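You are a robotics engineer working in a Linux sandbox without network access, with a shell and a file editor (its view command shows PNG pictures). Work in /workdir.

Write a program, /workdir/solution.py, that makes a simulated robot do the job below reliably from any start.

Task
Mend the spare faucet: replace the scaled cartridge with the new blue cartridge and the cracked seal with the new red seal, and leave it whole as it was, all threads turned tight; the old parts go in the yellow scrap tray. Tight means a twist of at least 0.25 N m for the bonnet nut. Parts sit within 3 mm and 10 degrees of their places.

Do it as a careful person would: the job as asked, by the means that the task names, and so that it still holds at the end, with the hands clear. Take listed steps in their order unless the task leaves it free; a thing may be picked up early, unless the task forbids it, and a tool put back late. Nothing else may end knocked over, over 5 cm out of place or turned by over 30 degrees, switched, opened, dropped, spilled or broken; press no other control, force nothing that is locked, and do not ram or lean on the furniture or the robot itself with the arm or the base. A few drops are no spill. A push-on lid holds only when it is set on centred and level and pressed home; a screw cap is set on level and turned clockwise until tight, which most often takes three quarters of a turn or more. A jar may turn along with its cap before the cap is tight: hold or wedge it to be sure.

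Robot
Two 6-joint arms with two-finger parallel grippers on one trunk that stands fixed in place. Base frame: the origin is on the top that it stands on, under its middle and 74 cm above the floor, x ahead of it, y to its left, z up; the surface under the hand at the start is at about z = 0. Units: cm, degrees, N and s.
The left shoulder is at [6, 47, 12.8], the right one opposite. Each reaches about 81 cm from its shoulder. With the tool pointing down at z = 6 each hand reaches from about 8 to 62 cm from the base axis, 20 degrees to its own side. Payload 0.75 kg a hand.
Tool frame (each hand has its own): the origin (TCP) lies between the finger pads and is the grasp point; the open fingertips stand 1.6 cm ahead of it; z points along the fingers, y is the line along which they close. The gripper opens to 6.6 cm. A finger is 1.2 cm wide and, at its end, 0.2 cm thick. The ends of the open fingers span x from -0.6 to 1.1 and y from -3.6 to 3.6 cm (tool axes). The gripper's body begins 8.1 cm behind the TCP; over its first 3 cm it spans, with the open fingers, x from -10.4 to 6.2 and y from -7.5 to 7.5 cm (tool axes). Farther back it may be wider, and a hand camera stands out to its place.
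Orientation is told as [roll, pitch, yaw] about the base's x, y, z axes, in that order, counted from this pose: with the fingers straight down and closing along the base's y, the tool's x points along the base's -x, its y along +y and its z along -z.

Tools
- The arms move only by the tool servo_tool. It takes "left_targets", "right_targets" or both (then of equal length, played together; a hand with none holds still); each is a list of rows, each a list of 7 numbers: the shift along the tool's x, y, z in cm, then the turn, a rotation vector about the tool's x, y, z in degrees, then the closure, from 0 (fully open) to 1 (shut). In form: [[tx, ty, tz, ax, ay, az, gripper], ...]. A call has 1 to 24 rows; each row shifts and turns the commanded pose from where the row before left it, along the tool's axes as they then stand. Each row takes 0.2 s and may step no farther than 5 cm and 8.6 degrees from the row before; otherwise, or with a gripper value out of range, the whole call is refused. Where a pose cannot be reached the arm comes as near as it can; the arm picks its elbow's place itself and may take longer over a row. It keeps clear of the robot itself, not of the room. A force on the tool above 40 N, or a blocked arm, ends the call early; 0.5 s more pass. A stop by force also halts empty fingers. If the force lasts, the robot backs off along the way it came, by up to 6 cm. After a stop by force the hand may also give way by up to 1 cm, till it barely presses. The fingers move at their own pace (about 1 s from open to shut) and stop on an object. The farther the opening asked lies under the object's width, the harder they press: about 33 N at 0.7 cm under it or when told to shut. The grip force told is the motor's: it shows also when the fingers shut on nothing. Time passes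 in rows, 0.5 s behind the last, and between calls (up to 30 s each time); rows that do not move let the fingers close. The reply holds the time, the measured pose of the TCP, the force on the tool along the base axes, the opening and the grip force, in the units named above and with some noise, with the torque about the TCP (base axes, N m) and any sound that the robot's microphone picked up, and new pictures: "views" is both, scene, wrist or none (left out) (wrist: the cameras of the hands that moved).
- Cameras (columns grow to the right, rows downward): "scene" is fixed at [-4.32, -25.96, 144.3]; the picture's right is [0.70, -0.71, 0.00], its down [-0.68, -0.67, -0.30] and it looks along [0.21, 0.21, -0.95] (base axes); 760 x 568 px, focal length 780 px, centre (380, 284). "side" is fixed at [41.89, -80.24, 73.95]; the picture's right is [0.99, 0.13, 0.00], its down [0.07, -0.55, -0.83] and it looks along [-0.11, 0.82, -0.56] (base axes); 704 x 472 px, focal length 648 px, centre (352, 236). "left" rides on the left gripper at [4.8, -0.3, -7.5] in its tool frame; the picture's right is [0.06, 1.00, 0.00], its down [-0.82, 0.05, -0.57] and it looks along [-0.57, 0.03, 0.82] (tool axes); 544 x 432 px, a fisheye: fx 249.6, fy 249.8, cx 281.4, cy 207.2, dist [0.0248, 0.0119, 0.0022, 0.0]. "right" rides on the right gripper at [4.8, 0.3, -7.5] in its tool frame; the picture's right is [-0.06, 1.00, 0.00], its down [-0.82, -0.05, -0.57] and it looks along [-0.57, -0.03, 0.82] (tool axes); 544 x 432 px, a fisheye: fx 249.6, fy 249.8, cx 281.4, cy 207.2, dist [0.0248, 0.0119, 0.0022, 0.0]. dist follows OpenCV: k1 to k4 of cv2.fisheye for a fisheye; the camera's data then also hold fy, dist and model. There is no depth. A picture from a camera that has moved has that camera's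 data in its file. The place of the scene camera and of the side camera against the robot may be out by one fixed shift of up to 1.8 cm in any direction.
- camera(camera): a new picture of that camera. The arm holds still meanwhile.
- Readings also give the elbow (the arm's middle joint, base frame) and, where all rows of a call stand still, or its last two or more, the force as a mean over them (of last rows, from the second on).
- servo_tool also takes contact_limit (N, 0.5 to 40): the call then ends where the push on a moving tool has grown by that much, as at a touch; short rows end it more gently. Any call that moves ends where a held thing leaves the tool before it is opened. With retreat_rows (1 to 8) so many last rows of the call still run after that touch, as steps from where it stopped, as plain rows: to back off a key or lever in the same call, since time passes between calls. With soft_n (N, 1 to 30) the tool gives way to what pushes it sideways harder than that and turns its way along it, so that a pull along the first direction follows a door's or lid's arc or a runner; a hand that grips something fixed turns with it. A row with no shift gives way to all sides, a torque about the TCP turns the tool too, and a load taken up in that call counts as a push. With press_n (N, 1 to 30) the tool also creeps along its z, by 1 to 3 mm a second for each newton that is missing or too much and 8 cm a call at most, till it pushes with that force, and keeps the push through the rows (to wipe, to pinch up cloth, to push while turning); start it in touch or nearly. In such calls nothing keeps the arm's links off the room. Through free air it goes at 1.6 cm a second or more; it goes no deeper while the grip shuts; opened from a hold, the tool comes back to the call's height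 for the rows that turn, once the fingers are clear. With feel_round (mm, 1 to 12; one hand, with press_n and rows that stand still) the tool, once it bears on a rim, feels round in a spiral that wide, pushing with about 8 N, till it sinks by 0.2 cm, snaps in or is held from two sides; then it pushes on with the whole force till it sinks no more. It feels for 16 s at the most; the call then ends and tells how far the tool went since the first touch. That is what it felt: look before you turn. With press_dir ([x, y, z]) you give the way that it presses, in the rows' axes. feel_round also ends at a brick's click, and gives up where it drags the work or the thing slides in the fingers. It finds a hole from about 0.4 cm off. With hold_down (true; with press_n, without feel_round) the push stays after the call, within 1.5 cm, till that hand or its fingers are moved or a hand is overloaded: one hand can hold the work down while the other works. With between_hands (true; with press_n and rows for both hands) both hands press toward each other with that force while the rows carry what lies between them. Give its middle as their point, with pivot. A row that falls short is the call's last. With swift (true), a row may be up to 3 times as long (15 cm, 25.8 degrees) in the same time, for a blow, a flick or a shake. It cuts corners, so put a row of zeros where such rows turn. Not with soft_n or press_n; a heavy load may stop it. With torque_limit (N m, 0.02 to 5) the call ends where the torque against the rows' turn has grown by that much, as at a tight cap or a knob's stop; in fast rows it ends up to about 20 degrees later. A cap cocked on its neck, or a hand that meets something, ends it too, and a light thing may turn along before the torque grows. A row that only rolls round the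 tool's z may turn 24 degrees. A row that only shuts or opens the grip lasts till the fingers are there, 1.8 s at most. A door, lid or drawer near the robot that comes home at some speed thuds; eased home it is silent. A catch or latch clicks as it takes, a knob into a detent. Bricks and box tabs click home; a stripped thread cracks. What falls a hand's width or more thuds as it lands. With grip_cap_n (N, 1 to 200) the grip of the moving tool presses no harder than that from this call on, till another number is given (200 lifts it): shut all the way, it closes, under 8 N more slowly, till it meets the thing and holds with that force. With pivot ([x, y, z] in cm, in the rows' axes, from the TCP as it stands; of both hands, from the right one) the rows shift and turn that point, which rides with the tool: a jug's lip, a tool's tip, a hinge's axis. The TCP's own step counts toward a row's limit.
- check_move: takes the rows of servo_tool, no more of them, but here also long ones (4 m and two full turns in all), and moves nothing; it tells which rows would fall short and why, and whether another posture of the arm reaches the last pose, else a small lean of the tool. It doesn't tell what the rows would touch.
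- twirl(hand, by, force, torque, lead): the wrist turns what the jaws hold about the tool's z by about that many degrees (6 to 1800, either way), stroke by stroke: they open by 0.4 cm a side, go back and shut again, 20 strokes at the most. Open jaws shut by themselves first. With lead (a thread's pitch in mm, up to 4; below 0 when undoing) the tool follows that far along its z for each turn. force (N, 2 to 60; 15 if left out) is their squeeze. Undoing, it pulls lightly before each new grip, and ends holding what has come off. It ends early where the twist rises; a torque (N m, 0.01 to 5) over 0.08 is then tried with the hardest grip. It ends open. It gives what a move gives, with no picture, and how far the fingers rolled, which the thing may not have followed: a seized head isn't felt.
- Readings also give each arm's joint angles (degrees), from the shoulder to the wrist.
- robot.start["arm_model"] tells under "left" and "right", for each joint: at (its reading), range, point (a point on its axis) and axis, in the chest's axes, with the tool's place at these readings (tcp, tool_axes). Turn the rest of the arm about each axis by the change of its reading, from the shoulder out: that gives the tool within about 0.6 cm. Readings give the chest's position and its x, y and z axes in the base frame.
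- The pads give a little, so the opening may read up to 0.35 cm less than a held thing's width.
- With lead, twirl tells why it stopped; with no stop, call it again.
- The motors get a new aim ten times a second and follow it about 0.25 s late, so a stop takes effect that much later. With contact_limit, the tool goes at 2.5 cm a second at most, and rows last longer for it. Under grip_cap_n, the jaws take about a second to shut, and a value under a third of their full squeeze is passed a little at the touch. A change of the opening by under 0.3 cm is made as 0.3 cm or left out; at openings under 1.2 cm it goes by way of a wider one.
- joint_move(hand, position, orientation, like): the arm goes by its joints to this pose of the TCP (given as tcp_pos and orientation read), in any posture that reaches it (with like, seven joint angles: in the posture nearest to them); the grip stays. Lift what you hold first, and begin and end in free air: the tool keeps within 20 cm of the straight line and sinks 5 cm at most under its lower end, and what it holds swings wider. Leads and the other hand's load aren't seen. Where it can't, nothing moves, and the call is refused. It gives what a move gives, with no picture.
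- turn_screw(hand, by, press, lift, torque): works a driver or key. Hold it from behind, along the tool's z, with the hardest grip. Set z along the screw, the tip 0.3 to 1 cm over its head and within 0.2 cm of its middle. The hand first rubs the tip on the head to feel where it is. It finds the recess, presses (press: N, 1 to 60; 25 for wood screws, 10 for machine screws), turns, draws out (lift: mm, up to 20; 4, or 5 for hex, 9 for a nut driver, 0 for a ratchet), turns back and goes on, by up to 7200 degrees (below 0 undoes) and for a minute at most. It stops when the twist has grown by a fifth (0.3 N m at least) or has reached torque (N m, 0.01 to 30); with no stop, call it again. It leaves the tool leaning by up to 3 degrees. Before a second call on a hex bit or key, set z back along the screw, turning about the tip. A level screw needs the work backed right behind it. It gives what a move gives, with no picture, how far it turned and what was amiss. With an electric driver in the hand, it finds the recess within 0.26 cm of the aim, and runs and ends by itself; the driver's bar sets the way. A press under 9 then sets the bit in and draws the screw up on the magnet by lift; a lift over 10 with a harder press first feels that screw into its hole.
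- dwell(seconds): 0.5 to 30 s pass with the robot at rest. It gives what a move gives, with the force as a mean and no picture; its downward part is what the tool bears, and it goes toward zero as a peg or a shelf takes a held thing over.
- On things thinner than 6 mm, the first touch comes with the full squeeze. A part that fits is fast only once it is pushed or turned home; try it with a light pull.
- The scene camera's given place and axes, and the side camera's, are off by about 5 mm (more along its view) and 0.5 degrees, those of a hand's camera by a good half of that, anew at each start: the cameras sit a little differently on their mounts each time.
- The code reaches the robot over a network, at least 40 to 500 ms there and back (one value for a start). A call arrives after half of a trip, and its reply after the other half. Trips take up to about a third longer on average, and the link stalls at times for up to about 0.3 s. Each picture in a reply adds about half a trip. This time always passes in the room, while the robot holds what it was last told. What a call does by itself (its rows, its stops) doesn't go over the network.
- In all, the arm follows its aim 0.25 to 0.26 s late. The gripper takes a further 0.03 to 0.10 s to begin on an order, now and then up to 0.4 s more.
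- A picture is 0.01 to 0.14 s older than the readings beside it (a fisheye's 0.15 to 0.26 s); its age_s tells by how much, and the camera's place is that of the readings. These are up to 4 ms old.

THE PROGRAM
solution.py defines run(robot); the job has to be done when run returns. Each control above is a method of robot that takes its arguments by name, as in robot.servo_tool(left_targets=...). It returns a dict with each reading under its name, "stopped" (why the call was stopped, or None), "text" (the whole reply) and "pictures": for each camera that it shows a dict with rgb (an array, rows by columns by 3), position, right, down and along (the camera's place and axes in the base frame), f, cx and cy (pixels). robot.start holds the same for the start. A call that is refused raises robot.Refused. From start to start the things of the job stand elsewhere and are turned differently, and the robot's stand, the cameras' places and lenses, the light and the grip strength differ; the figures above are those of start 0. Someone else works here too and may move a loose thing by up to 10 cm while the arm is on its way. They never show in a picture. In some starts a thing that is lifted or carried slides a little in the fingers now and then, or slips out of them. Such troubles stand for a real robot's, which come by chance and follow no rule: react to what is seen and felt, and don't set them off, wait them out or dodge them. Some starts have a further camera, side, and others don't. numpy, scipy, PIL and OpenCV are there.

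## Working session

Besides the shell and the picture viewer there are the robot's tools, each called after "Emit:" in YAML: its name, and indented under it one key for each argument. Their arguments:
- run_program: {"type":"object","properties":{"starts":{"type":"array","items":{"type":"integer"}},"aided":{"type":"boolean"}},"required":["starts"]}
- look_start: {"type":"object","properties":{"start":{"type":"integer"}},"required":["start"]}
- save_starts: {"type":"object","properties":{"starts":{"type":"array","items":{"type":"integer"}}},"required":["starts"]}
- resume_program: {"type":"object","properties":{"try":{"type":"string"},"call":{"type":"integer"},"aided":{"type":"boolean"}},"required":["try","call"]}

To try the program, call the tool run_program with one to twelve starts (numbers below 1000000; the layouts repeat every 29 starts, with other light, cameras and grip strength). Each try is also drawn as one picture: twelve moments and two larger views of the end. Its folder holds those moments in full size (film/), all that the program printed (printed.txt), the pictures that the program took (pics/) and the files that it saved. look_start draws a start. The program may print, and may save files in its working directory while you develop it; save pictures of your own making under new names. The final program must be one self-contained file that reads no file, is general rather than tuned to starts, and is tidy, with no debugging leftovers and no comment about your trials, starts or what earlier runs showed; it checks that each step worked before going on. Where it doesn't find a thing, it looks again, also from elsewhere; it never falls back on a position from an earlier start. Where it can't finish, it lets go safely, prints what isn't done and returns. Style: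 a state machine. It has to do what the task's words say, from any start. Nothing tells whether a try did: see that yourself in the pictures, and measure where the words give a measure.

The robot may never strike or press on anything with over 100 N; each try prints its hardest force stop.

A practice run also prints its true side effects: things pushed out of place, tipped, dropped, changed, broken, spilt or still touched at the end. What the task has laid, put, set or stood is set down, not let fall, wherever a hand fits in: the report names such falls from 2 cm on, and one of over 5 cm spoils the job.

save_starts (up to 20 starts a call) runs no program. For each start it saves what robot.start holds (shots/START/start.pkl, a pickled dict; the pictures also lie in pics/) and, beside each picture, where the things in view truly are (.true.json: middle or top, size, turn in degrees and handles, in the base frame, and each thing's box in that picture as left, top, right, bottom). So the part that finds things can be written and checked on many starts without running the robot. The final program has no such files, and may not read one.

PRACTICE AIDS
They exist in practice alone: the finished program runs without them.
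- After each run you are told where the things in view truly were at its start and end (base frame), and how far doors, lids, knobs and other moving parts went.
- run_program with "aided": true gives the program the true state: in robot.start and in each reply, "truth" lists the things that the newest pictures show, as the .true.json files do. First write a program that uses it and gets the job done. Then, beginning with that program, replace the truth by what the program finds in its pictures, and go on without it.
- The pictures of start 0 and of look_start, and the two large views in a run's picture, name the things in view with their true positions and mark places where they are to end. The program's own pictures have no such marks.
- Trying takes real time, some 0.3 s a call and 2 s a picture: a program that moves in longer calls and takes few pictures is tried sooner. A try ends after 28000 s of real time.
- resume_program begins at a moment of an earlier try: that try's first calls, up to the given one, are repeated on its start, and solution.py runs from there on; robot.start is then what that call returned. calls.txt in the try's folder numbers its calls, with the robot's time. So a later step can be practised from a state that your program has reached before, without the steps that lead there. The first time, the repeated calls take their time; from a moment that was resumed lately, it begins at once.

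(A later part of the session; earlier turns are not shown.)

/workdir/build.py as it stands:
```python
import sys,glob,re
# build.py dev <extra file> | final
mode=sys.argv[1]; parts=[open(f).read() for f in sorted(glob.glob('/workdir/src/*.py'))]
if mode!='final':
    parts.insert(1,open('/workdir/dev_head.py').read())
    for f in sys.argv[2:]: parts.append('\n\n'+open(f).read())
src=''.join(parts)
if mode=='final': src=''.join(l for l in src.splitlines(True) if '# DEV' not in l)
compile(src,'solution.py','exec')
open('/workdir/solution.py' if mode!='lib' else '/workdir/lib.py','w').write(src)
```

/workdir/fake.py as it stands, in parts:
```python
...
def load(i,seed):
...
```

```bash
cd /workdir; grep -n "FELL\|TROUBLE\|SEARCH\|^==\|####\|TEXT\|chose" runs/023_start341/dbg.txt | sed -n '/FELL/,$p' | cut -c1-220 | head -120
```

```text
554:FELL ('lever', 'lever_on', 'long', 0.9) [-1.58  3.64 19.24] 0.0
555:TROUBLE lever_on the lever slipped from the hand
556:###### lever_on 2 t 514.7 #314
557:== find lever t 516.6 #315 l [-1.59  3.63 19.24] h0 l21 w 4.28 F [0.4, -0.2, -0.9] 0.01
561:  SEARCH lever 4 1 0.29 [ 3.23  3.25 15.65] -91/47 1 T [-5.34  6.68  0.7 ] -98/153
563:  chose 1 of 45 room 8.5 twist 39
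565:  SEARCH lever 4 2 0.16 [ 2.9   4.72 15.47] -124/58 True T [-5.34  6.68  0.7 ] -98/153
567:  chose 0 of 45 room 3.3 twist 0
569:  SEARCH lever 4 1 0.19 [-6.72  2.99  5.27] -191/33 1 T [-5.34  6.68  0.7 ] -98/153
571:  chose 0 of 45 room 8.1 twist 46
573:  SEARCH lever 18 1 0.44 [16.33  9.01  3.14] -44/112 1 T [-5.34  6.68  0.7 ] -98/153
575:  chose 2 of 45 room 1.7 twist 33
577:  SEARCH lever 4 1 0.45 [16.62  7.45  1.81] -121/76 1 T [-5.34  6.68  0.7 ] -98/153
579:  chose 1 of 45 room 1.9 twist 38
581:  SEARCH lever 4 2 0.44 [16.61  5.62  1.85] -129/78 1 T [-5.34  6.68  0.7 ] -98/153
583:  chose 2 of 45 room 1.4 twist 38
585:  SEARCH lever 4 3 0.40 [16.97  6.58  1.22] -76/68 True T [-5.34  6.68  0.7 ] -98/153
586:TROUBLE lever_on the left hand cannot get at the lever
587:###### lever_on 3 t 568.0 #328
588:== find lever t 314.7 #329 r [ -5.35 -42.4   26.15] h0 l1 w 4.42 F [4.9, 1.1, 3.2] 0.0
592:  SEARCH lever 4 1 0.40 [ 2.57 -3.43 16.4 ] 88/48 1 T [-5.34  6.68  0.7 ] -98/153
594:  chose 1 of 45 room 9.9 twist 39
596:  SEARCH lever 4 2 0.22 [ 2.6  -3.7  16.36] -269/47 1 T [-5.34  6.68  0.7 ] -98/153
598:  chose 5 of 45 room 2.6 twist 0
600:  SEARCH lever 4 1 0.43 [17.03  4.98  3.11] -37/118 1 T [-5.34  6.68  0.7 ] -98/153
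602:  chose 8 of 45 room 2.9 twist 6
604:  SEARCH lever 4 2 0.37 [16.77  3.91  1.29] -183/90 0 T [-5.34  6.68  0.7 ] -98/153
606:  chose 7 of 45 room 2.7 twist 43
608:  SEARCH lever 4 3 0.36 [17.21  5.07  2.11] -61/127 True T [-5.34  6.68  0.7 ] -98/153
610:  chose 7 of 45 room 8.2 twist 14
612:  SEARCH lever 18 1 0.49 [17.36 -6.57  2.87] -208/114 1 T [-5.34  6.68  0.7 ] -98/153
614:  chose 5 of 45 room 3.4 twist 0
616:  SEARCH lever 4 1 0.48 [17.28 -5.42  2.94] -40/120 1 T [-5.34  6.68  0.7 ] -98/153
618:  chose 6 of 45 room 2.0 twist 44
620:  SEARCH lever 4 2 0.26 [18.64 -7.87  1.29] 1/90 0 T [-5.34  6.68  0.7 ] -98/153
622:  chose 6 of 45 room 7.5 twist 14
624:  SEARCH lever 18 1 0.43 [16.88  0.17  2.56] -69/70 1 T [-5.34  6.68  0.7 ] -98/153
626:  chose 5 of 45 room 2.3 twist 0
628:  SEARCH lever 4 1 0.43 [16.38  4.57  2.51] 86/63 1 T [-5.34  6.68  0.7 ] -98/153
630:  chose 8 of 45 room 2.6 twist 6
632:  SEARCH lever 4 2 0.35 [17.55 -0.95  1.26] 1/90 0 T [-5.34  6.68  0.7 ] -98/153
634:  chose 7 of 45 room 2.9 twist 43
636:  SEARCH lever 4 3 0.42 [17.89  1.78  1.33] -219/125 True T [-5.34  6.68  0.7 ] -98/153
637:TROUBLE lever_on the right hand cannot get at the lever
638:###### lever_on 4 t 674.1 #352
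639:== find lever t 581.6 #353 l [-4.82 41.92 26.03] h0 l2 w 6.58 F [5.1, -1.1, 3.7] -0.01
643:  SEARCH lever 4 1 0.27 [ 3.94  3.5  17.11] -95/130 1 T [-5.34  6.68  0.7 ] -98/153
645:  chose 1 of 45 room 8.5 twist 39
647:  SEARCH lever 4 2 0.15 [ 2.78  4.38 15.86] -58/67 True T [-5.34  6.68  0.7 ] -98/153
649:  chose 5 of 45 room 2.6 twist 0
651:  SEARCH lever 4 1 0.39 [16.75  3.82  1.27] -173/90 0 T [-5.34  6.68  0.7 ] -98/153
653:  chose 1 of 45 room 1.5 twist 38
655:  SEARCH lever 4 2 0.44 [16.74  1.4   1.99] -142/76 1 T [-5.34  6.68  0.7 ] -98/153
657:  chose 7 of 45 room 1.8 twist 44
659:  SEARCH lever 4 3 0.30 [16.5   3.93  1.26] -174/90 0 T [-5.34  6.68  0.7 ] -98/153
661:  chose 5 of 45 room 3.2 twist 53
663:  SEARCH lever 18 1 0.32 [17.52  2.55  1.26] -179/90 0 T [-5.34  6.68  0.7 ] -98/153
665:  chose 5 of 45 room 3.0 twist 0
667:  SEARCH lever 4 1 0.47 [16.71  0.23  2.19] -101/62 1 T [-5.34  6.68  0.7 ] -98/153
669:  chose 6 of 45 room 2.1 twist 44
671:  SEARCH lever 4 2 0.38 [16.11  1.88  2.26] -94/58 True T [-5.34  6.68  0.7 ] -98/153
673:  chose 2 of 45 room 2.1 twist 38
675:  SEARCH lever 4 3 0.32 [16.19  1.6   2.4 ] -92/49 True T [-5.34  6.68  0.7 ] -98/153
677:  chose 6 of 45 room 7.6 twist 14
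679:  SEARCH lever 18 1 0.53 [16.88 13.94  2.76] -41/116 1 T [-5.34  6.68  0.7 ] -98/153
681:  chose 2 of 45 room 1.7 twist 33
683:  SEARCH lever 4 1 0.48 [17.31 12.13  1.26] -2/90 0 T [-5.34  6.68  0.7 ] -98/153
685:  chose 1 of 45 room 1.7 twist 39
687:  SEARCH lever 4 2 0.45 [17.28 12.03  1.28] -2/90 0 T [-5.34  6.68  0.7 ] -98/153
689:  chose 7 of 45 room 2.0 twist 45
691:  SEARCH lever 4 3 0.29 [18.24 15.13  0.8 ] -91/178 0 T [-5.34  6.68  0.7 ] -98/153
693:  chose 0 of 45 room 9.9 twist 0
695:  SEARCH lever 18 1 0.68 [-4.92 10.15  2.97] -99/155 1 T [-5.34  6.68  0.7 ] -98/153
697:  chose 0 of 45 room 7.6 twist 0
699:  SEARCH lever 4 1 0.67 [-4.65 10.07  2.96] -97/151 1 T [-5.34  6.68  0.7 ] -98/153
701:  chose 1 of 45 room 5.9 twist 40
703:  SEARCH lever 4 2 0.64 [-4.52 10.27  2.9 ] -98/150 True T [-5.34  6.68  0.7 ] -98/153
705:  chose 0 of 480 room 1.2 twist 42
711:== seized lever t 829.5 #389 l [-4.4  11.87  2.86] h-97 l16 w 2.88 F [0.1, 1.9, 6.2] -0.09
715:  chose 78 of 527 room 1.6 twist 3
722:== down lever t 842.2 #396 l [-6.74 17.39  2.86] h-59 l16 w 2.85 F [1.5, -1.6, -5.9] -0.05
726:  chose 4 of 576 room 1.9 twist 4
732:== seized lever t 850.3 #403 l [-6.96 17.6   2.57] h-65 l13 w 2.88 F [2.8, -3.7, 6.5] -0.01
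736:  chose 13 of 518 room 1.2 twist 146
745:== down lever t 865.0 #411 l [-8.76 20.41  2.5 ] h-269 l16 w 2.88 F [0.2, -2.1, 2.1] -0.09
750:  chose 2 of 6 room 1.8 twist 52
756:== seized lever t 878.7 #419 l [-8.8  25.9   3.05] h-88 l26 w 1.7 F [2.5, 0.1, 5.4] -0.16
762:  chose 321 of 685 room 2.0 twist 73
770:== down lever t 893.5 #428 l [-5.09 28.56  6.72] h76 l72 w 1.7 F [0.6, 0.3, -3.4] 0.02
772:== find lever t 896.3 #430 l [-5.56 33.16  8.55] h76 l72 w 4.39 F [-0.3, -1.5, -7.9] 0.15
774:  chose 0 of 45 room 9.8 twist 0
776:  SEARCH lever 4 1 0.52 [-4.19 28.68  2.38] -191/93 1 T [-1.71 29.5  -0.3 ] 11/81
778:  chose 1 of 45 room 9.6 twist 43
780:  SEARCH lever 4 2 0.47 [-4.19 28.61  2.33] -164/95 1 T [-1.71 29.5  -0.3 ] 11/81
782:  chose 0 of 45 room 9.0 twist 76
784:  SEARCH lever 4 3 0.51 [-4.26 28.81  2.27] 44/86 True T [-1.71 29.5  -0.3 ] 11/81
786:  chose 2 of 6 room 2.1 twist 35
789:   TEXT #440 ['stopped in row 3 (left hand): the force on the tool passed its limit at 60 N (the readings are from after the stop); the commanded pose is now the measured one']
790:TROUBLE lever_on the left hand was held up on its way
791:###### lever_on 5 t 936.2 #440
792:== find lever t 936.2 #440 l [-8.02 30.17  2.83] h-28 l27 w 4.35 F [-1.2, 2.3, 3.5] -0.21
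794:  chose 0 of 45 room 9.9 twist 0
796:  SEARCH lever 4 1 0.66 [-4.23 28.72  2.13] 63/90 0 T [-1.71 29.5  -0.3 ] 11/81
799:  chose 2 of 6 room 2.3 twist 33
804:== seized lever t 945.3 #448 l [-7.76 29.54  2.83] h-27 l29 w 0.81 F [-5.5, 3.9, 3.6] -0.04
808:  chose 403 of 680 room 2.5 twist 50
815:== down lever t 957.8 #455 l [-2.55 27.81  7.3 ] h45 l73 w 0.81 F [-0.2, 0.1, -2.3] -0.06
818:== find lever t 960.9 #457 l [-0.41 32.01  8.77] h44 l72 w 4.42 F [-7.1, -0.5, 2.7] 0.17
820:  chose 0 of 45 room 9.5 twist 0
822:  SEARCH lever 4 1 0.68 [-2.3  28.72  1.65] -65/19 1 T [-1.42 26.32 -1.2 ] -66/18
824:  chose 1 of 45 room 9.4 twist 43
826:  SEARCH lever 4 2 0.62 [-2.37 28.67  1.5 ] -65/17 True T [-1.42 26.32 -1.2 ] -66/18
828:  chose 0 of 1 room 1.2 twist 35
835:== seized lever t 988.8 #468 l [-1.53 26.84  3.13] h-66 l37 w 2.67 F [2.9, -3.8, 1.4] 0.14
```

```bash
cd /workdir; python3 - <<'E'
import pickle,numpy as np
start,LOG=pickle.load(open('runs/023_start337/log.pkl','rb'))
on=False;n=0
for k,e in enumerate(LOG):
    if e[0]=='note' and e[1].startswith('seized new seal'):
        print('----',e[1])
        for f in LOG[k-1:k+6]:
            if f[0]=='call':
                r=f[4]; s=f[1]
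                print('   t',r['t'],len(f[2]),'rows closure %.2f'%f[2][-1][6],f[3],'w',r[s+'_width'],'gf',r[s+'_grip_force'],r['stopped'])
E
```

```text
---- seized new seal
   t 314.3 1 rows closure 1.00 {'grip_cap_n': 10} w 2.91 gf 7.9 None
   t 316.3 7 rows closure 1.00 {'views': 'wrist'} w 2.9 gf 8.2 None
   t 322.3 11 rows closure 1.00 {} w 0.0 gf 8.9 None
   t 323.7 1 rows closure 0.35 {} w 4.37 gf 0.1 None
---- seized new seal
   t 337.6 1 rows closure 1.00 {'grip_cap_n': 10} w 2.11 gf 8.5 None
   t 338.6 1 rows closure 0.62 {} w 2.53 gf 1.1 None
   t 340.5 7 rows closure 0.62 {'views': 'wrist'} w 2.4 gf 0.1 None
   t 343.9 13 rows closure 0.00 {'views': 'wrist'} w 6.57 gf 0.1 None
---- seized new seal
   t 356.0 1 rows closure 1.00 {'grip_cap_n': 10} w 2.17 gf 7.7 None
   t 356.9 1 rows closure 0.62 {} w 2.49 gf 0.5 None
   t 360.4 14 rows closure 0.00 {'views': 'wrist'} w 6.55 gf 0.1 None
---- seized new seal
   t 373.4 1 rows closure 1.00 {'grip_cap_n': 10} w 2.19 gf 6.7 None
   t 374.3 1 rows closure 0.62 {} w 2.53 gf 0.4 None
   t 377.8 14 rows closure 0.00 {'views': 'wrist'} w 6.54 gf 0.0 None
---- seized new seal
   t 389.5 1 rows closure 1.00 {'grip_cap_n': 10} w 2.15 gf 8.4 None
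   t 390.8 1 rows closure 0.62 {} w 2.53 gf 0.2 None
   t 394.2 14 rows closure 0.00 {'views': 'wrist'} w 6.54 gf 0.0 None
---- seized new seal
   t 404.7 1 rows closure 1.00 {'grip_cap_n': 10} w 2.35 gf 4.5 None
   t 406.0 1 rows closure 0.62 {} w 2.53 gf 0.1 None
   t 409.5 14 rows closure 0.00 {'views': 'wrist'} w 6.54 gf 0.1 None
---- seized new seal
   t 420.4 1 rows closure 1.00 {'grip_cap_n': 10} w 2.48 gf 4.8 None
   t 421.1 1 rows closure 0.62 {} w 2.37 gf 5.4 None
   t 423.1 7 rows closure 0.62 {'views': 'wrist'} w 2.58 gf 0.1 None
   t 426.2 12 rows closure 0.00 {'views': 'wrist'} w 6.58 gf 0.1 None
---- seized new seal
   t 438.0 1 rows closure 1.00 {'grip_cap_n': 10} w 2.06 gf 8.1 None
   t 438.9 1 rows closure 0.62 {} w 2.5 gf 1.7 None
   t 440.9 7 rows closure 0.62 {'views': 'wrist'} w 2.5 gf 1.5 None
   t 443.6 10 rows closure 0.62 {'views': 'wrist'} w 2.5 gf 1.2 None
```

```bash
cd /workdir; grep -n "FELL\|TROUBLE\|SEARCH\|^==\|held \|####\|TEXT\|chose\|sink\|loose" runs/023_start338/dbg.txt | sed -n '/FELL/,/undo_nut/p' | cut -c1-200 | head -120
```

```text
35:FELL ('lever', 'lever_off', 'away', 2.5) [-0.72  2.14 18.81] 0.0
36:TROUBLE lever_off the lever slipped from the hand
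37:###### lever_off 2 t 20.2 #14
38:== find lever t 21.5 #15 l [-0.72  2.15 18.83] h-19 l17 w 4.0 F [3.9, -11.1, 0.9] 0.03
43:  SEARCH lever 4 1 0.23 [ 3.47  3.86 16.36] -114/46 1 T [-9.37  5.11  2.9 ] 167/76
45:  chose 0 of 45 room 2.6 twist 0
49:  SEARCH lever 4 1 0.55 [-6.88  4.53  5.83] -145/79 1 T [-9.37  5.11  2.9 ] 167/76
51:  chose 3 of 45 room 5.1 twist 6
54:  SEARCH lever 4 2 0.61 [-6.89  4.05  5.24] -198/64 True T [-9.37  5.11  2.9 ] 167/76
56:  chose 7 of 96 room 0.6 twist 18
58:  loose lever 0.47 [-9.53  5.38  4.98] -199/64 moved [ 0.01  0.12 -0.09] T [-9.37  5.11  2.9 ] 167/76
59:  loose lever 0.27 [-9.49  5.43  5.  ] -195/64 moved [0.04 0.04 0.02] T [-9.37  5.11  2.9 ] 167/76
62:== seized lever t 50.6 #25 l [-9.5   5.    6.03] h-90 l30 w 2.02 F [-3.1, 6.7, 1.6] -0.09
64:  held lever 0.41 [-9.56  5.42 14.41] tilt 20.5 slid [-0.23 -0.   -0.26] T [-9.46  3.24 12.9 ] -166/85
66:  chose 312 of 553 room 1.0 twist 142
68:  held lever 0.37 [-0.08 24.84  8.27] tilt 3.0 slid [-1.17 -0.01  0.33] T [-2.28 18.78  6.2 ] -112/155
69:TROUBLE lever_off the lever has slid in the fingers
70:###### lever_off 3 t 61.7 #28
72:  chose 146 of 508 room 2.7 twist 5
74:  held lever 0.55 [-6.28 14.59  7.57] tilt 11.1 slid [ 0.14 -0.01  1.47] T [-0.94 17.83  7.  ] 29/100
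75:TROUBLE lever_off the lever has slid in the fingers
76:###### lever_off 4 t 69.4 #30
78:  chose 112 of 505 room 1.8 twist 0
80:  held lever 0.51 [-7.09 12.13  7.98] tilt 10.5 slid [-0.   -0.    0.02] T [-1.72 15.67  6.5 ] 41/112
83:  sink [-0.03  0.05 -0.11]
84:  sink [-0.01  0.12 -0.47]
85:== down lever t 78.1 #36 l [-7.09 12.51  3.67] h-62 l7 w 2.02 F [-0.3, 1.2, -6.8] -0.04
87:  loose lever 0.29 [-7.48 12.17  0.95] -163/11 moved [-0.39  0.36 -0.2 ] T [-5.78 16.63  0.2 ] 116/90
88:###### dome_off 1 t 80.7 #38
96:== seized dome t 88.4 #43 l [ 0.01  0.02 13.26] h-63 l19 w 5.15 F [-5.2, 9.1, 0.5] -0.11
97:   TEXT #44 ['heard: pop']
99:  held dome 0.65 [-0.21  0.06 17.34] tilt 0.7 slid [-0.05 -0.01 -0.07] T [-0.2  0.1 17.3] -1/1
100:== pulled off t 91.6 #44 l [-0.25  0.09 20.68] h-64 l19 w 5.15 F [0.8, -2.1, -7.0] -0.02
102:  chose 225 of 681 room 1.9 twist 0
104:  held dome 0.59 [-3.04 12.97  7.23] tilt 0.9 slid [ 0.02 -0.   -0.03] T [-2.9 12.9  7.4] 4/0
108:  sink [-0.2   0.56 -0.65]
109:TROUBLE dome_off the dome does not come down on its spot
110:###### dome_off 2 t 99.3 #51
112:  chose 115 of 551 room 3.4 twist 0
114:  held dome 0.54 [-6.04 17.24  7.9 ] tilt 15.3 slid [ 0.44 -0.05 -0.08] T [-5.7 16.9  7.6] 3/12
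115:TROUBLE dome_off the dome has slid in the fingers
116:###### dome_off 3 t 102.5 #53
118:  chose 37 of 553 room 2.0 twist 42
120:  held dome 0.67 [-7.83 15.42  8.5 ] tilt 3.0 slid [-0.05 -0.01 -0.11] T [-7.9 15.6  8.3] -32/3
124:  sink [-0.12  0.1  -0.39]
125:TROUBLE dome_off the dome does not come down on its spot
126:###### dome_off 4 t 109.6 #59
128:  chose 63 of 467 room 1.8 twist 41
130:  held dome 0.72 [-4.41 17.48  8.85] tilt 33.5 slid [-1.12  0.03  0.14] T [-4.5 18.7  6.9] -27/33
131:TROUBLE dome_off the dome has slid in the fingers
132:###### dome_off 5 t 111.8 #61
134:  chose 100 of 467 room 1.6 twist 30
136:  held dome 0.69 [-2.69 18.58  7.7 ] tilt 1.6 slid [0.01 0.04 0.01] T [-2.8 18.5  7.5] 42/2
139:  sink [-0.08  0.1  -0.09]
140:  sink [-0.11  0.13 -0.46]
141:== down dome t 119.8 #67 l [-2.49 18.08  4.15] h-25 l0 w 5.1 F [0.9, -1.9, -6.3] -0.04
143:  loose dome 0.64 [-2.96 18.17  0.87] 41/0 moved [-0.1  -0.06  0.  ] T [-3.  18.2  0.9] 41/0
144:###### undo_nut 1 t 122.4 #69
```

```bash
cd /workdir; cat v1.py; ls t5*.py; head -40 t54.py; sed -n 1,171p src/b_solids.py
```

```text
from lg import *
import sys
run=sys.argv[1]; a,b=float(sys.argv[2]),float(sys.argv[3]); n=int(sys.argv[4]) if len(sys.argv)>4 else 9
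st,log=load(run)
items=[("t%.0f %s"%(i["t"],s),p["rgb"]) for state,s,p,i in looks(log) if a<=i["t"]<=b][:n]
sheet(items,3,0.9)
t5.py
t50.py
t51.py
t52.py
t53.py
t54.py
t55.py
t56.py
t57.py
t58.py
from lg import *
import lib, time, glob, os, re
from lib import *
lib.dbg=lambda *a,**k:None
res={}
for d in sorted(glob.glob('runs/014_*')+glob.glob('runs/019_*')+glob.glob('runs/02[01]_*')):
    run=d.split('/')[1]
    try: st,log=load(run)
    except Exception as e: continue
    for n,(s,sd,p,i) in enumerate(looks(log)):
        if n%3: continue
        b=bench_at(i); v=None; cam=np.array(i['camera'][0])
        for part in (b.dome,b.nut,b.lever,b.old_seal,b.old_cartridge):
            if part.where=='loose' and np.linalg.norm(cam-part.pose.p)<22:
                v=v or view_at(p,i); uv=v.project(part.pose.place(part.points*[0.84,0.84,1]))
                if sample(v.clear,uv).mean()<0.95: continue
                c=sample(v.soft,uv).T
                res.setdefault(part.name,[]).append((np.percentile(redness(*c),75),np.percentile(blueness(*c),75),run,round(i['t'])))
for k,r in res.items():
    print(k,len(r),'red',[(round(x[0],2),x[2],x[3]) for x in sorted(r,key=lambda x:-x[0])[:3]],'blue',[(round(x[1],2),x[2],x[3]) for x in sorted(r,key=lambda x:-x[1])[:3]])
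st,log=load('021_start344')
for s,sd,p,i in looks(log):
    if 75<i['t']<100:
        v=view_at(p,i); b=bench_at(i)
        for pose in (upright(5.5,41.5,2.5)@Pose(vec(0,0,0),rot_y(90))@upright(z=-2),upright(14.3,47.8,0)):
            c=sample(v.soft,v.project(pose.place(b.dome.points*[0.84,0.84,1]))).T
            print(round(i['t']),'%.2f %.2f'%(np.percentile(redness(*c),75),np.percentile(blueness(*c),75)),end=' | ')
        print()


# ---------------------------------------------------------------- solids and their edges

class Solid:
    """A rigid shape. Each row of `edges` is a point, its tangent, the normals of the two faces that meet
    there and 1 for a crease; `bulk` holds tests that tell which points lie inside."""

    def __init__(self, edges=np.zeros((0, 13)), bulk=()):
        self.edges, self.bulk = edges, list(bulk)

    def __add__(self, other):
        return Solid(np.vstack([self.edges, other.edges]), self.bulk + other.bulk)

    def moved(self, pose):
        edges = self.edges.copy()
        edges[:, :12] = (edges[:, :12].reshape(-1, 3) @ pose.R.T).reshape(-1, 12)
        edges[:, :3] += pose.p
        return Solid(edges, [lambda X, test=test: test(pose.local(X)) for test in self.bulk])

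    def hides(self, points, eye):
        ray = (eye - points)[:, None]
        X = points[:, None] + np.hstack([unit(ray) * (0.12 * 1.33 ** np.arange(12))[:, None], ray * np.linspace(0.2, 0.8, 10)[:, None]])
        return np.any([np.zeros(len(X), bool)] + [test(X).any(1) for test in self.bulk], 0)

    def outline(self, eye):
        """The rows of `edges` that show from `eye`."""
        ray = eye - self.edges[:, :3]
        one, other = (ray * self.edges[:, 6:9]).sum(1) > 0, (ray * self.edges[:, 9:12]).sum(1) > 0
        rows = self.edges[(one != other) | (one & (self.edges[:, 12] > 0))]
        return rows[~self.hides(rows[:, :3], eye)]


def turned(*profile, spacing=0.2, bore=0.0):
    """A solid about z, open below to the radius `bore`. The profile runs up the outside and in over the top:
    (radius, height, crease)."""
    r, z, crease = np.array(profile, float).T
    faces = np.vstack([[0, -1], unit(np.c_[np.diff(z), -np.diff(r)])])
    angle = np.arange(48) * np.pi / 24

    def ring(radial, axial, by=0.0):
        return np.c_[radial * np.cos(angle + by), radial * np.sin(angle + by), np.full(48, axial)]

    rows = [np.c_[ring(bore, z[0]), ring(1, 0, np.pi / 2), ring(0, -1), ring(0, -1), np.ones(48)]] if bore else []
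    for k in range(len(r) - 1):
        rim = np.c_[ring(r[k], z[k]), ring(1, 0, np.pi / 2), ring(*faces[k]), ring(*faces[k + 1]), np.full(48, crease[k])]
        rows.append(rim[::1 if r[k] > 1.15 else 2])
        count = round((z[k + 1] - z[k]) / spacing) if r[k + 1] > 0 else 0
        for t in (np.arange(count) + 0.5) / max(count, 1):
            rows.append(np.c_[ring(r[k] + t * (r[k + 1] - r[k]), z[k] + t * (z[k + 1] - z[k])),
                              ring(-faces[k + 1, 1], faces[k + 1, 0]), ring(*faces[k + 1], -np.pi / 48),
                              ring(*faces[k + 1], np.pi / 48), np.zeros(48)])
    top = z.argmax() + 1
    return Solid(np.vstack(rows), [lambda X: level_length(X) < np.interp(X[..., 2], z[:top], r[:top], 0, 0) - 0.04])


def block(x0, x1, y0, y1, z0, z1, spacing=0.2):
    middle, half = vec(x0 + x1, y0 + y1, z0 + z1) / 2, vec(x1 - x0, y1 - y0, z1 - z0) / 2
    axes, rows = np.eye(3), []
    for k in range(3):
        count = max(round(2 * half[k] / spacing), 1)
        for t in (2 * np.arange(count) + 1) / count - 1:
            rows += [[*middle + half * (t * axes[k] + a + b), *axes[k], *a, *b, 1]
                     for a in (axes[k - 1], -axes[k - 1]) for b in (axes[k - 2], -axes[k - 2])]
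    return Solid(np.array(rows), [lambda X: (np.abs(X - middle) < half - 0.04).all(-1)])


def narrowed(solid, share, taper=0.0):
    """The solid with this share of its width along y, and by `taper` more for each cm along x."""
    def scale(X):
        return 1 + (share - 1 + taper * X[..., :1]) * [0, 1, 0]

    edges = np.c_[solid.edges[:, :3] * scale(solid.edges), solid.edges[:, 3:]]
    return Solid(edges, [lambda X, test=test: test(X / np.maximum(scale(X), 0.1)) for test in solid.bulk])


def doubt_of(shift, turn, arm=np.zeros(3)):
    """The square root of a pose's covariance: it may be off by these cm and degrees, and it turns
    about a point from which `arm` leads to its origin."""
    root = np.diag(np.r_[shift, np.radians(turn)])
    root[:3, 3:] = np.cross(root[3:, 3:], arm).T
    return root


def seen_edges(view, solid, pose, cover):
    """The solid's edge points that show in the view, one to a cell and counted from its origin, and their tangents."""
    rows = solid.outline(pose.local(view.pose.p))
    rows = rows[np.sort(np.unique(view.project(pose.place(rows[:, :3])) // view.cell @ [1, 1j], return_index=True)[1])]
    points = pose.place(rows[:, :3])
    clear = (sample(view.clear, view.project(points)) > 0.5) & ~cover.hides(points, view.pose.p)
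    return points[clear] - pose.p, rows[clear, 3:6] @ pose.R.T


DRAWS = np.vstack([np.zeros(6), np.random.RandomState(0).randn(3000, 6)])


def doubled(along):
    """The grain of edges that run along these directions in a picture."""
    along = unit(along)
    return np.stack([along[..., 1] ** 2 - along[..., 0] ** 2, -2 * along[..., 0] * along[..., 1]], -1)


def sweep_solid(view, solid, stances, spots, count):
    """Roughly tries each stance at each spot; returns so many of the best poses."""
    grain, scores = cv2.GaussianBlur(view.grain, (0, 0), 130 / np.linalg.norm(view.pose.p - spots.mean(0))), []
    for stance in stances:
        rows = solid.outline(stance.local(view.pose.p - spots.mean(0)))
        rows = rows[np.linspace(0, len(rows) - 1, 50).astype(int)]
        points = spots[:, None] + stance.place(rows[:, :3])
        uv = view.project(points)
        scores.append((sample(grain, uv) * doubled(view.project(points + 0.01 * rows[:, 3:6] @ stance.R.T) - uv)).sum((1, 2)))
    return [stances[k // len(spots)].plus(spots[k % len(spots)]) for k in np.argsort(-np.ravel(scores))[:count]]


def scan_solid(view, solid, pose, doubt, cover=Solid(), count=2000):
    """Tries poses within the doubt; returns the one whose edges best run along the picture's, and how well."""
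    points, tangents = seen_edges(view, solid, pose, cover)
    if len(points) < 20:
        return pose, 0.0
    pick = np.linspace(0, len(points) - 1, min(len(points), 140)).astype(int)
    uv, slope = view.slope(pose.p + points[pick])
    across = doubled(np.einsum("nij,nj->ni", slope, tangents[pick]))
    slope = np.concatenate([slope, np.cross(points[pick, None], slope)], -1).reshape(-1, 6) @ doubt
    draws = 1.2 * DRAWS[:count]
    for narrow in (0.3, 0.1, 0.0):
        moved = uv + (draws @ slope.T).reshape(len(draws), -1, 2)
        score = np.einsum("knc,nc->k", sample(view.grain, moved), across) / (len(pick) + 10)
        best = np.argsort(0.004 * (draws ** 2).sum(1) - score)[:count // 100]
        draws = (draws[best, None] + narrow * DRAWS[:30]).reshape(-1, 6)
    return pose.changed(doubt @ draws[0]), float(score[best[0]])


def fit_solid(view, solid, pose, doubt, cover=Solid(), start=None):
    """The pose near the given one at which the solid's edges fit best, and the share of them that is seen there."""
    given, prior = pose, np.linalg.inv(doubt @ doubt.T)
    pose = start or scan_solid(view, solid, pose, doubt, cover)[0]
    for reach in (3.5, 2.5, 1.8, 1.5):
        points, tangents = seen_edges(view, solid, pose, cover)
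        if len(points) < 20:
            return given, 0.0
        uv, normal, gain = view.edge_frame(points + pose.p, tangents, np.cross(tangents, view.pose.p - pose.p))
        steps = np.arange(-reach - 1.5, reach + 1.6, 0.5)
        colour = profiles(view.crisp, uv, normal, steps)
        rise = np.linalg.norm(colour[:, 2:] - colour[:, :-2], axis=-1)
        left, here, right = rise[:, :-2], rise[:, 1:-1], rise[:, 2:]
        peaks = (here >= left) * (here > right) * here / (here + 3 * view.noise)
        best = np.arange(len(uv)), (peaks * np.exp(-0.5 * (steps[2:-2] / reach) ** 2)).argmax(1)
        found = steps[2:-2][best[1]] + 0.25 * np.clip((right - left)[best] / ((2 * here - left - right)[best] + 1e-6), -1, 1)
        trust = np.clip(2.5 * peaks[best] - 0.6, 0, 1)
        J, change, step = np.c_[gain, np.cross(points, gain)], pose.change_from(given), np.zeros(6)
        for _ in range(4):
            miss = found - J @ step
            weight = 0.3 * trust / (1 + (miss / (0.6 * reach)) ** 2) ** 2
            step = np.linalg.solve(J.T @ (J * weight[:, None]) + prior, J.T @ (weight * found) - prior @ change)
        pose = pose.changed(step)
    return pose, float((trust * (np.abs(miss) < 0.8)).sum() / (len(miss) + 10))


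# Each shape stands on its origin. The cartridge's lug points along x, the spout and the lever's handle against it.
NUT = turned((2.27, 0, 1), (2.27, 2.7, 1), (1.14, 2.7, 1), (1.14, 0, 0), bore=1.93)
DOME = turned((2.64, 0, 1), (2.64, 3.42, 0), (1.81, 4.21, 0), (1.24, 4.21, 1), (1.24, 0, 0), bore=2.4)
SEAL = turned((1.51, 0, 1), (1.51, 0.4, 1), (1.03, 0.4, 1), (1.03, 0, 0))
LEVER = (turned((1.48, 0, 1), (1.48, 2.1, 0), (1.21, 2.4, 1), (0, 2.4, 0)) + block(-0.45, 0.45, -0.45, 0.45, 0, 0.02)
         + narrowed(block(-7.8, -0.9, -1.07, 1.07, 1.54, 2.17), 1, 0.043))
CARTRIDGE = (turned((1.51, 0, 1), (1.51, 3.79, 1), (0, 3.79, 0)) + turned((0.96, 3.79, 1), (0.96, 4.93, 1), (0, 4.93, 0))
             + block(-0.45, 0.45, -0.45, 0.45, 4.93, 7.5, spacing=0.11))
LUG = block(1.4, 1.81, -0.28, 0.28, 2.05, 3.04, spacing=0.1)
BODY = (turned((3.39, 3.7, 1), (3.39, 4.0, 1), (0, 4.0, 0)) + turned((2.64, 4.0, 1), (2.64, 9.89, 1), (0, 9.89, 0))
        + turned((1.86, 9.89, 1), (1.86, 11.27, 1), (1.56, 11.27, 1), (1.56, 0, 0))
        + turned((1.15, 2.0, 0), (1.15, 9.02, 1), (0, 9.02, 0)).moved(Pose(vec(0, 0, 6.56), rot_y(-79.2))))
TRAY = block(-4.9, 4.9, -6.37, 6.37, 0, 2.5)
```

```bash
cd /workdir; python3 build.py lib; python3 v1.py 023_start341 516 570 9; cat lg.py; sed -n 783,795p runs/023_start341/dbg.txt | cut -c1-220; sed -n 1,300p src/a_base.py | sed -n '/^class View/,$p'
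```

```text
"""loader for the new log format"""
import pickle, numpy as np, sys
np.set_printoptions(precision=2, suppress=True, linewidth=220)
def load(run):
    return pickle.load(open(f"/workdir/runs/{run}/log.pkl","rb"))
def section(log, name, nth=1):
    out, on, k = [], False, 0
    for e in log:
        if e[0]=="note" and e[1].startswith("state "):
            on = False
            if e[1]=="state "+name:
                k += 1; on = (k==nth or nth==0)
        if on: out.append(e)
    return out
def looks(log):
    state=""
    for e in log:
        if e[0]=="note" and e[1].startswith("state "): state=e[1][6:]
        if e[0]=="look": yield state, e[1], e[2], e[3]
def sheet(items, cols=3, scale=1.0, name="pics/m.png"):
    import cv2
    ims=[]
    for tag,rgb in items:
        im=cv2.resize(np.ascontiguousarray(np.asarray(rgb,np.uint8)[...,::-1]),None,fx=scale,fy=scale,interpolation=cv2.INTER_AREA if scale<1 else cv2.INTER_CUBIC)
        cv2.putText(im,tag,(3,14),0,0.45,(255,0,255),1); ims.append(im)
    while len(ims)%cols: ims.append(np.zeros_like(ims[0]))
    cv2.imwrite("/workdir/"+name,np.vstack([np.hstack(ims[k:k+cols]) for k in range(0,len(ims),cols)]))
def bench_at(info):
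    import lib
    b=lib.Bench(); b.faucet=lib.Pose(*info["faucet"])
    for p in b.parts:
        w,pose=info["parts"][p.name]; p.where,p.pose=w,(lib.Pose(*pose) if pose else None)
    return b
def view_at(pic,info):
    import lib
    v=lib.View(pic); v.mask_hand(lib.Pose(*info["mount"]),info["w"]); v.pose=lib.Pose(*info["camera"]); v.marks=info["marks"]; return v
  marks left [90  4 37] change [0.03 0.1  0.21] [-0.2  -0.24 -0.02] of 151 surprise 1.8
  SEARCH lever 4 3 0.51 [-4.26 28.81  2.27] 44/86 True T [-1.71 29.5  -0.3 ] 11/81
  check [-7.9  30.14  2.41] every row is in reach
  chose 2 of 6 room 2.1 twist 35
  loose lever 0.50 [-1.39 28.89  2.55] 39/86 moved [ 0.   -0.22 -0.1 ] T [-1.71 29.5  -0.3 ] 11/81
  loose lever 0.42 [-1.41 28.99  2.47] 37/86 moved [-0.03  0.1  -0.08] T [-1.71 29.5  -0.3 ] 11/81
   TEXT #440 ['stopped in row 3 (left hand): the force on the tool passed its limit at 60 N (the readings are from after the stop); the commanded pose is now the measured one']
TROUBLE lever_on the left hand was held up on its way
###### lever_on 5 t 936.2 #440
== find lever t 936.2 #440 l [-8.02 30.17  2.83] h-28 l27 w 4.35 F [-1.2, 2.3, 3.5] -0.21
  check [-5.74 30.13 13.23] every row is in reach
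  chose 0 of 45 room 9.9 twist 0
  marks left [94 40 20] change [-0.   -0.02 -0.04] [-0.03 -0.05 -0.03] of 203 surprise 0.0
class View:
    """One picture, the maps drawn from it, and its camera (axes: right, down, along)."""

    def __init__(self, picture):
        axes = np.array([picture["right"], picture["down"], picture["along"]], float).T
        self.pose = Pose(vec(*picture["position"]), nearest_rotation(axes))
        self.focal = vec(picture["f"], picture.get("fy", picture["f"]))
        self.centre = vec(picture["cx"], picture["cy"]) - 0.5
        self.dist = picture.get("dist")
        self.rgb = np.asarray(picture["rgb"], np.float32)
        self.crisp, self.soft = (cv2.GaussianBlur(self.rgb, (0, 0), blur) for blur in (0.7, 1.0))
        red, green, blue = cv2.split(self.soft)
        self.value = np.maximum(np.maximum(red, green), blue)
        self.warmth = (red - blue) / (red + blue + 20)
        level = np.percentile(self.value[::6, ::6], 85)
        dark = (self.value < 22) | ((self.value < 0.3 * level) & (self.warmth < 0.25))
        self.lit = 1 - cv2.dilate(dark.astype(np.uint8), np.ones((5, 5), np.uint8)).astype(np.float32)
        self.clear, self.cell = np.ones_like(self.value), 0.01
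        self._find_edges(self.soft, 1.0)

    def _find_edges(self, image, least_noise):
        gx, gy = (cv2.Sobel(image, -1, *way, scale=0.125) for way in ((1, 0), (0, 1)))
        xx, yy, xy = (cv2.GaussianBlur((a * b).sum(-1), (0, 0), 0.8) for a, b in ((gx, gx), (gy, gy), (gx, gy)))
        self.noise = max(least_noise, 1.5 * float(np.sqrt(np.percentile((xx + yy)[::4, ::4], 55))))
        self.grain = np.dstack([xx - yy, 2 * xy]) / (xx + yy + (1.5 * self.noise) ** 2)[..., None]

    def bold(self, known):
        """The same view, in which only strong edges count, and none that run through the known points."""
        other = copy.copy(self)
        other.crisp, other.clear, other.cell = 100 * np.log(self.crisp + 40), self.clear.copy(), 2.5
        for u, v in np.int32(self.project(known)):
            cv2.circle(other.clear, (int(u), int(v)), 3, 0.0, -1)
        other._find_edges(100 * np.log(self.soft + 40), 3.0)
        other.grain *= other.clear[..., None]
        return other

    def posed(self, pose):
        """The same picture, with the camera's pose given in another frame."""
        other = copy.copy(self)
        other.pose = pose
        return other

    def mask_hand(self, mount, width):
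        """Leaves out the fingers and the dark corners; `mount` is the camera's pose in the tool frame."""
        cv2.circle(self.clear, tuple(int(v) for v in self.centre), 480, 0.0, 400)
        for sign in (-1, 1):
            back, tip, heel, root = self.posed(mount).project((FINGER + [0, width / 2, 0]) * [1, sign, 1])
            shape = np.int32([back, tip, heel, root, 5 * root - 4 * heel, back + [600 * sign, 600], back + [600 * sign, 0]])
            cv2.fillPoly(self.clear, [shape], 0.0)
            cv2.polylines(self.clear, [shape], True, 0.0, 6)

    def _bend(self, angle):
        k, a = self.dist, angle * angle
        return 1 + a * (k[0] + a * (k[1] + a * (k[2] + a * k[3])))

    def project(self, points):
        X = self.pose.local(points)
        if self.dist is None:
            return X[..., :2] / np.maximum(X[..., 2:], 1e-3) * self.focal + self.centre
        radius = level_length(X) + 1e-9
        angle = np.arctan2(radius, X[..., 2])
        return X[..., :2] * (angle * self._bend(angle) / radius)[..., None] * self.focal + self.centre

    def at_height(self, uv, z):
        """Where the rays through these pixels meet a level plane."""
        m = (np.asarray(uv, float) - self.centre) / self.focal
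        radius = np.linalg.norm(m, axis=-1, keepdims=True) + 1e-9
        angle = np.arctan(radius)
        for _ in range(0 if self.dist is None else 8):
            angle = radius / self._bend(angle)
        rays = np.concatenate([m * np.sin(angle) / radius, np.cos(angle)], -1) @ self.pose.R.T
        return self.pose.p + rays * (z - self.pose.p[2]) / np.minimum(rays[..., 2:], -1e-3)

    def slope(self, points):
        """Pixels of the points, and how they move for each cm of shift."""
        uv = self.project(points)
        return uv, np.stack([self.project(points + 1e-3 * e) - uv for e in np.eye(3)], -1) * 1e3

    def edge_frame(self, points, tangents, outward):
        """Pixels of edge points, their outward normals in the picture, and how far they move along these per cm."""
        uv, slope = self.slope(points)
        along = unit(np.einsum("nij,nj->ni", slope, tangents))
        normal = np.c_[along[:, 1], -along[:, 0]]
        normal *= np.where(np.einsum("ni,nij,nj->n", normal, slope, outward) < 0, -1, 1)[:, None]
        return uv, normal, np.einsum("ni,nij->nj", normal, slope)


def fit_mount(view, width):
    """For a view posed in the tool frame: the camera position at which the fingers' outline fits, and how well."""
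    points, tangents, outward = [], [], []
    for sign in (-1, 1):
        corner = (FINGER + [0, width / 2, 0]) * [1, sign, 1]
        for a, b, t, out in ((1, 0, np.linspace(0.12, 1, 14), [1, 0, 1]), (1, 2, np.linspace(0.2, 0.8, 8), [0, -sign, 0]),
                             (2, 3, np.linspace(0.08, 1, 14), [0, -sign, 0])):
            points.append(corner[a] + t[:, None] * (corner[b] - corner[a]))
            tangents.append(np.tile(corner[b] - corner[a], (len(t), 1)))
            outward.append(np.tile(out, (len(t), 1)))
    points, tangents, outward = np.vstack(points), np.vstack(tangents), np.vstack(outward)
    normal, (uv, slope) = view.edge_frame(points, tangents, outward)[1], view.slope(points)
    span = np.arange(-0.8, 0.81, 0.08)
    shifts = grid(span, span, span[::2])
    moved = uv + (shifts @ slope.reshape(-1, 3).T).reshape(len(shifts), -1, 2)
    level = np.log(view.value + 15)
    inner = sample(level, moved - 2.5 * normal)
    score = np.clip(sample(level, moved + 2.5 * normal) - inner, -0.3, 0.7).sum(1) - 0.5 * inner.sum(1)
    shift, steps = shifts[score.argmax()], np.arange(-4, 4.1, 0.5)
    for scale in (2.0, 0.8, 0.8):
        uv, normal, gain = view.edge_frame(points + shift, tangents, outward)
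        grey = profiles(view.rgb, uv, normal, steps).mean(-1)
        miss = peak_centre(grey[:, 2:] - grey[:, :-2], steps[1:-1])
        weight = np.clip((grey[:, -3:] - grey[:, :3]).mean(1) / 25, 0, 1) ** 2 / (1 + (miss / scale) ** 2)
        shift = shift + np.linalg.solve(gain.T @ (gain * weight[:, None]) + np.eye(3), gain.T @ (weight * miss))
    return view.pose.p - shift, weight.mean()
```

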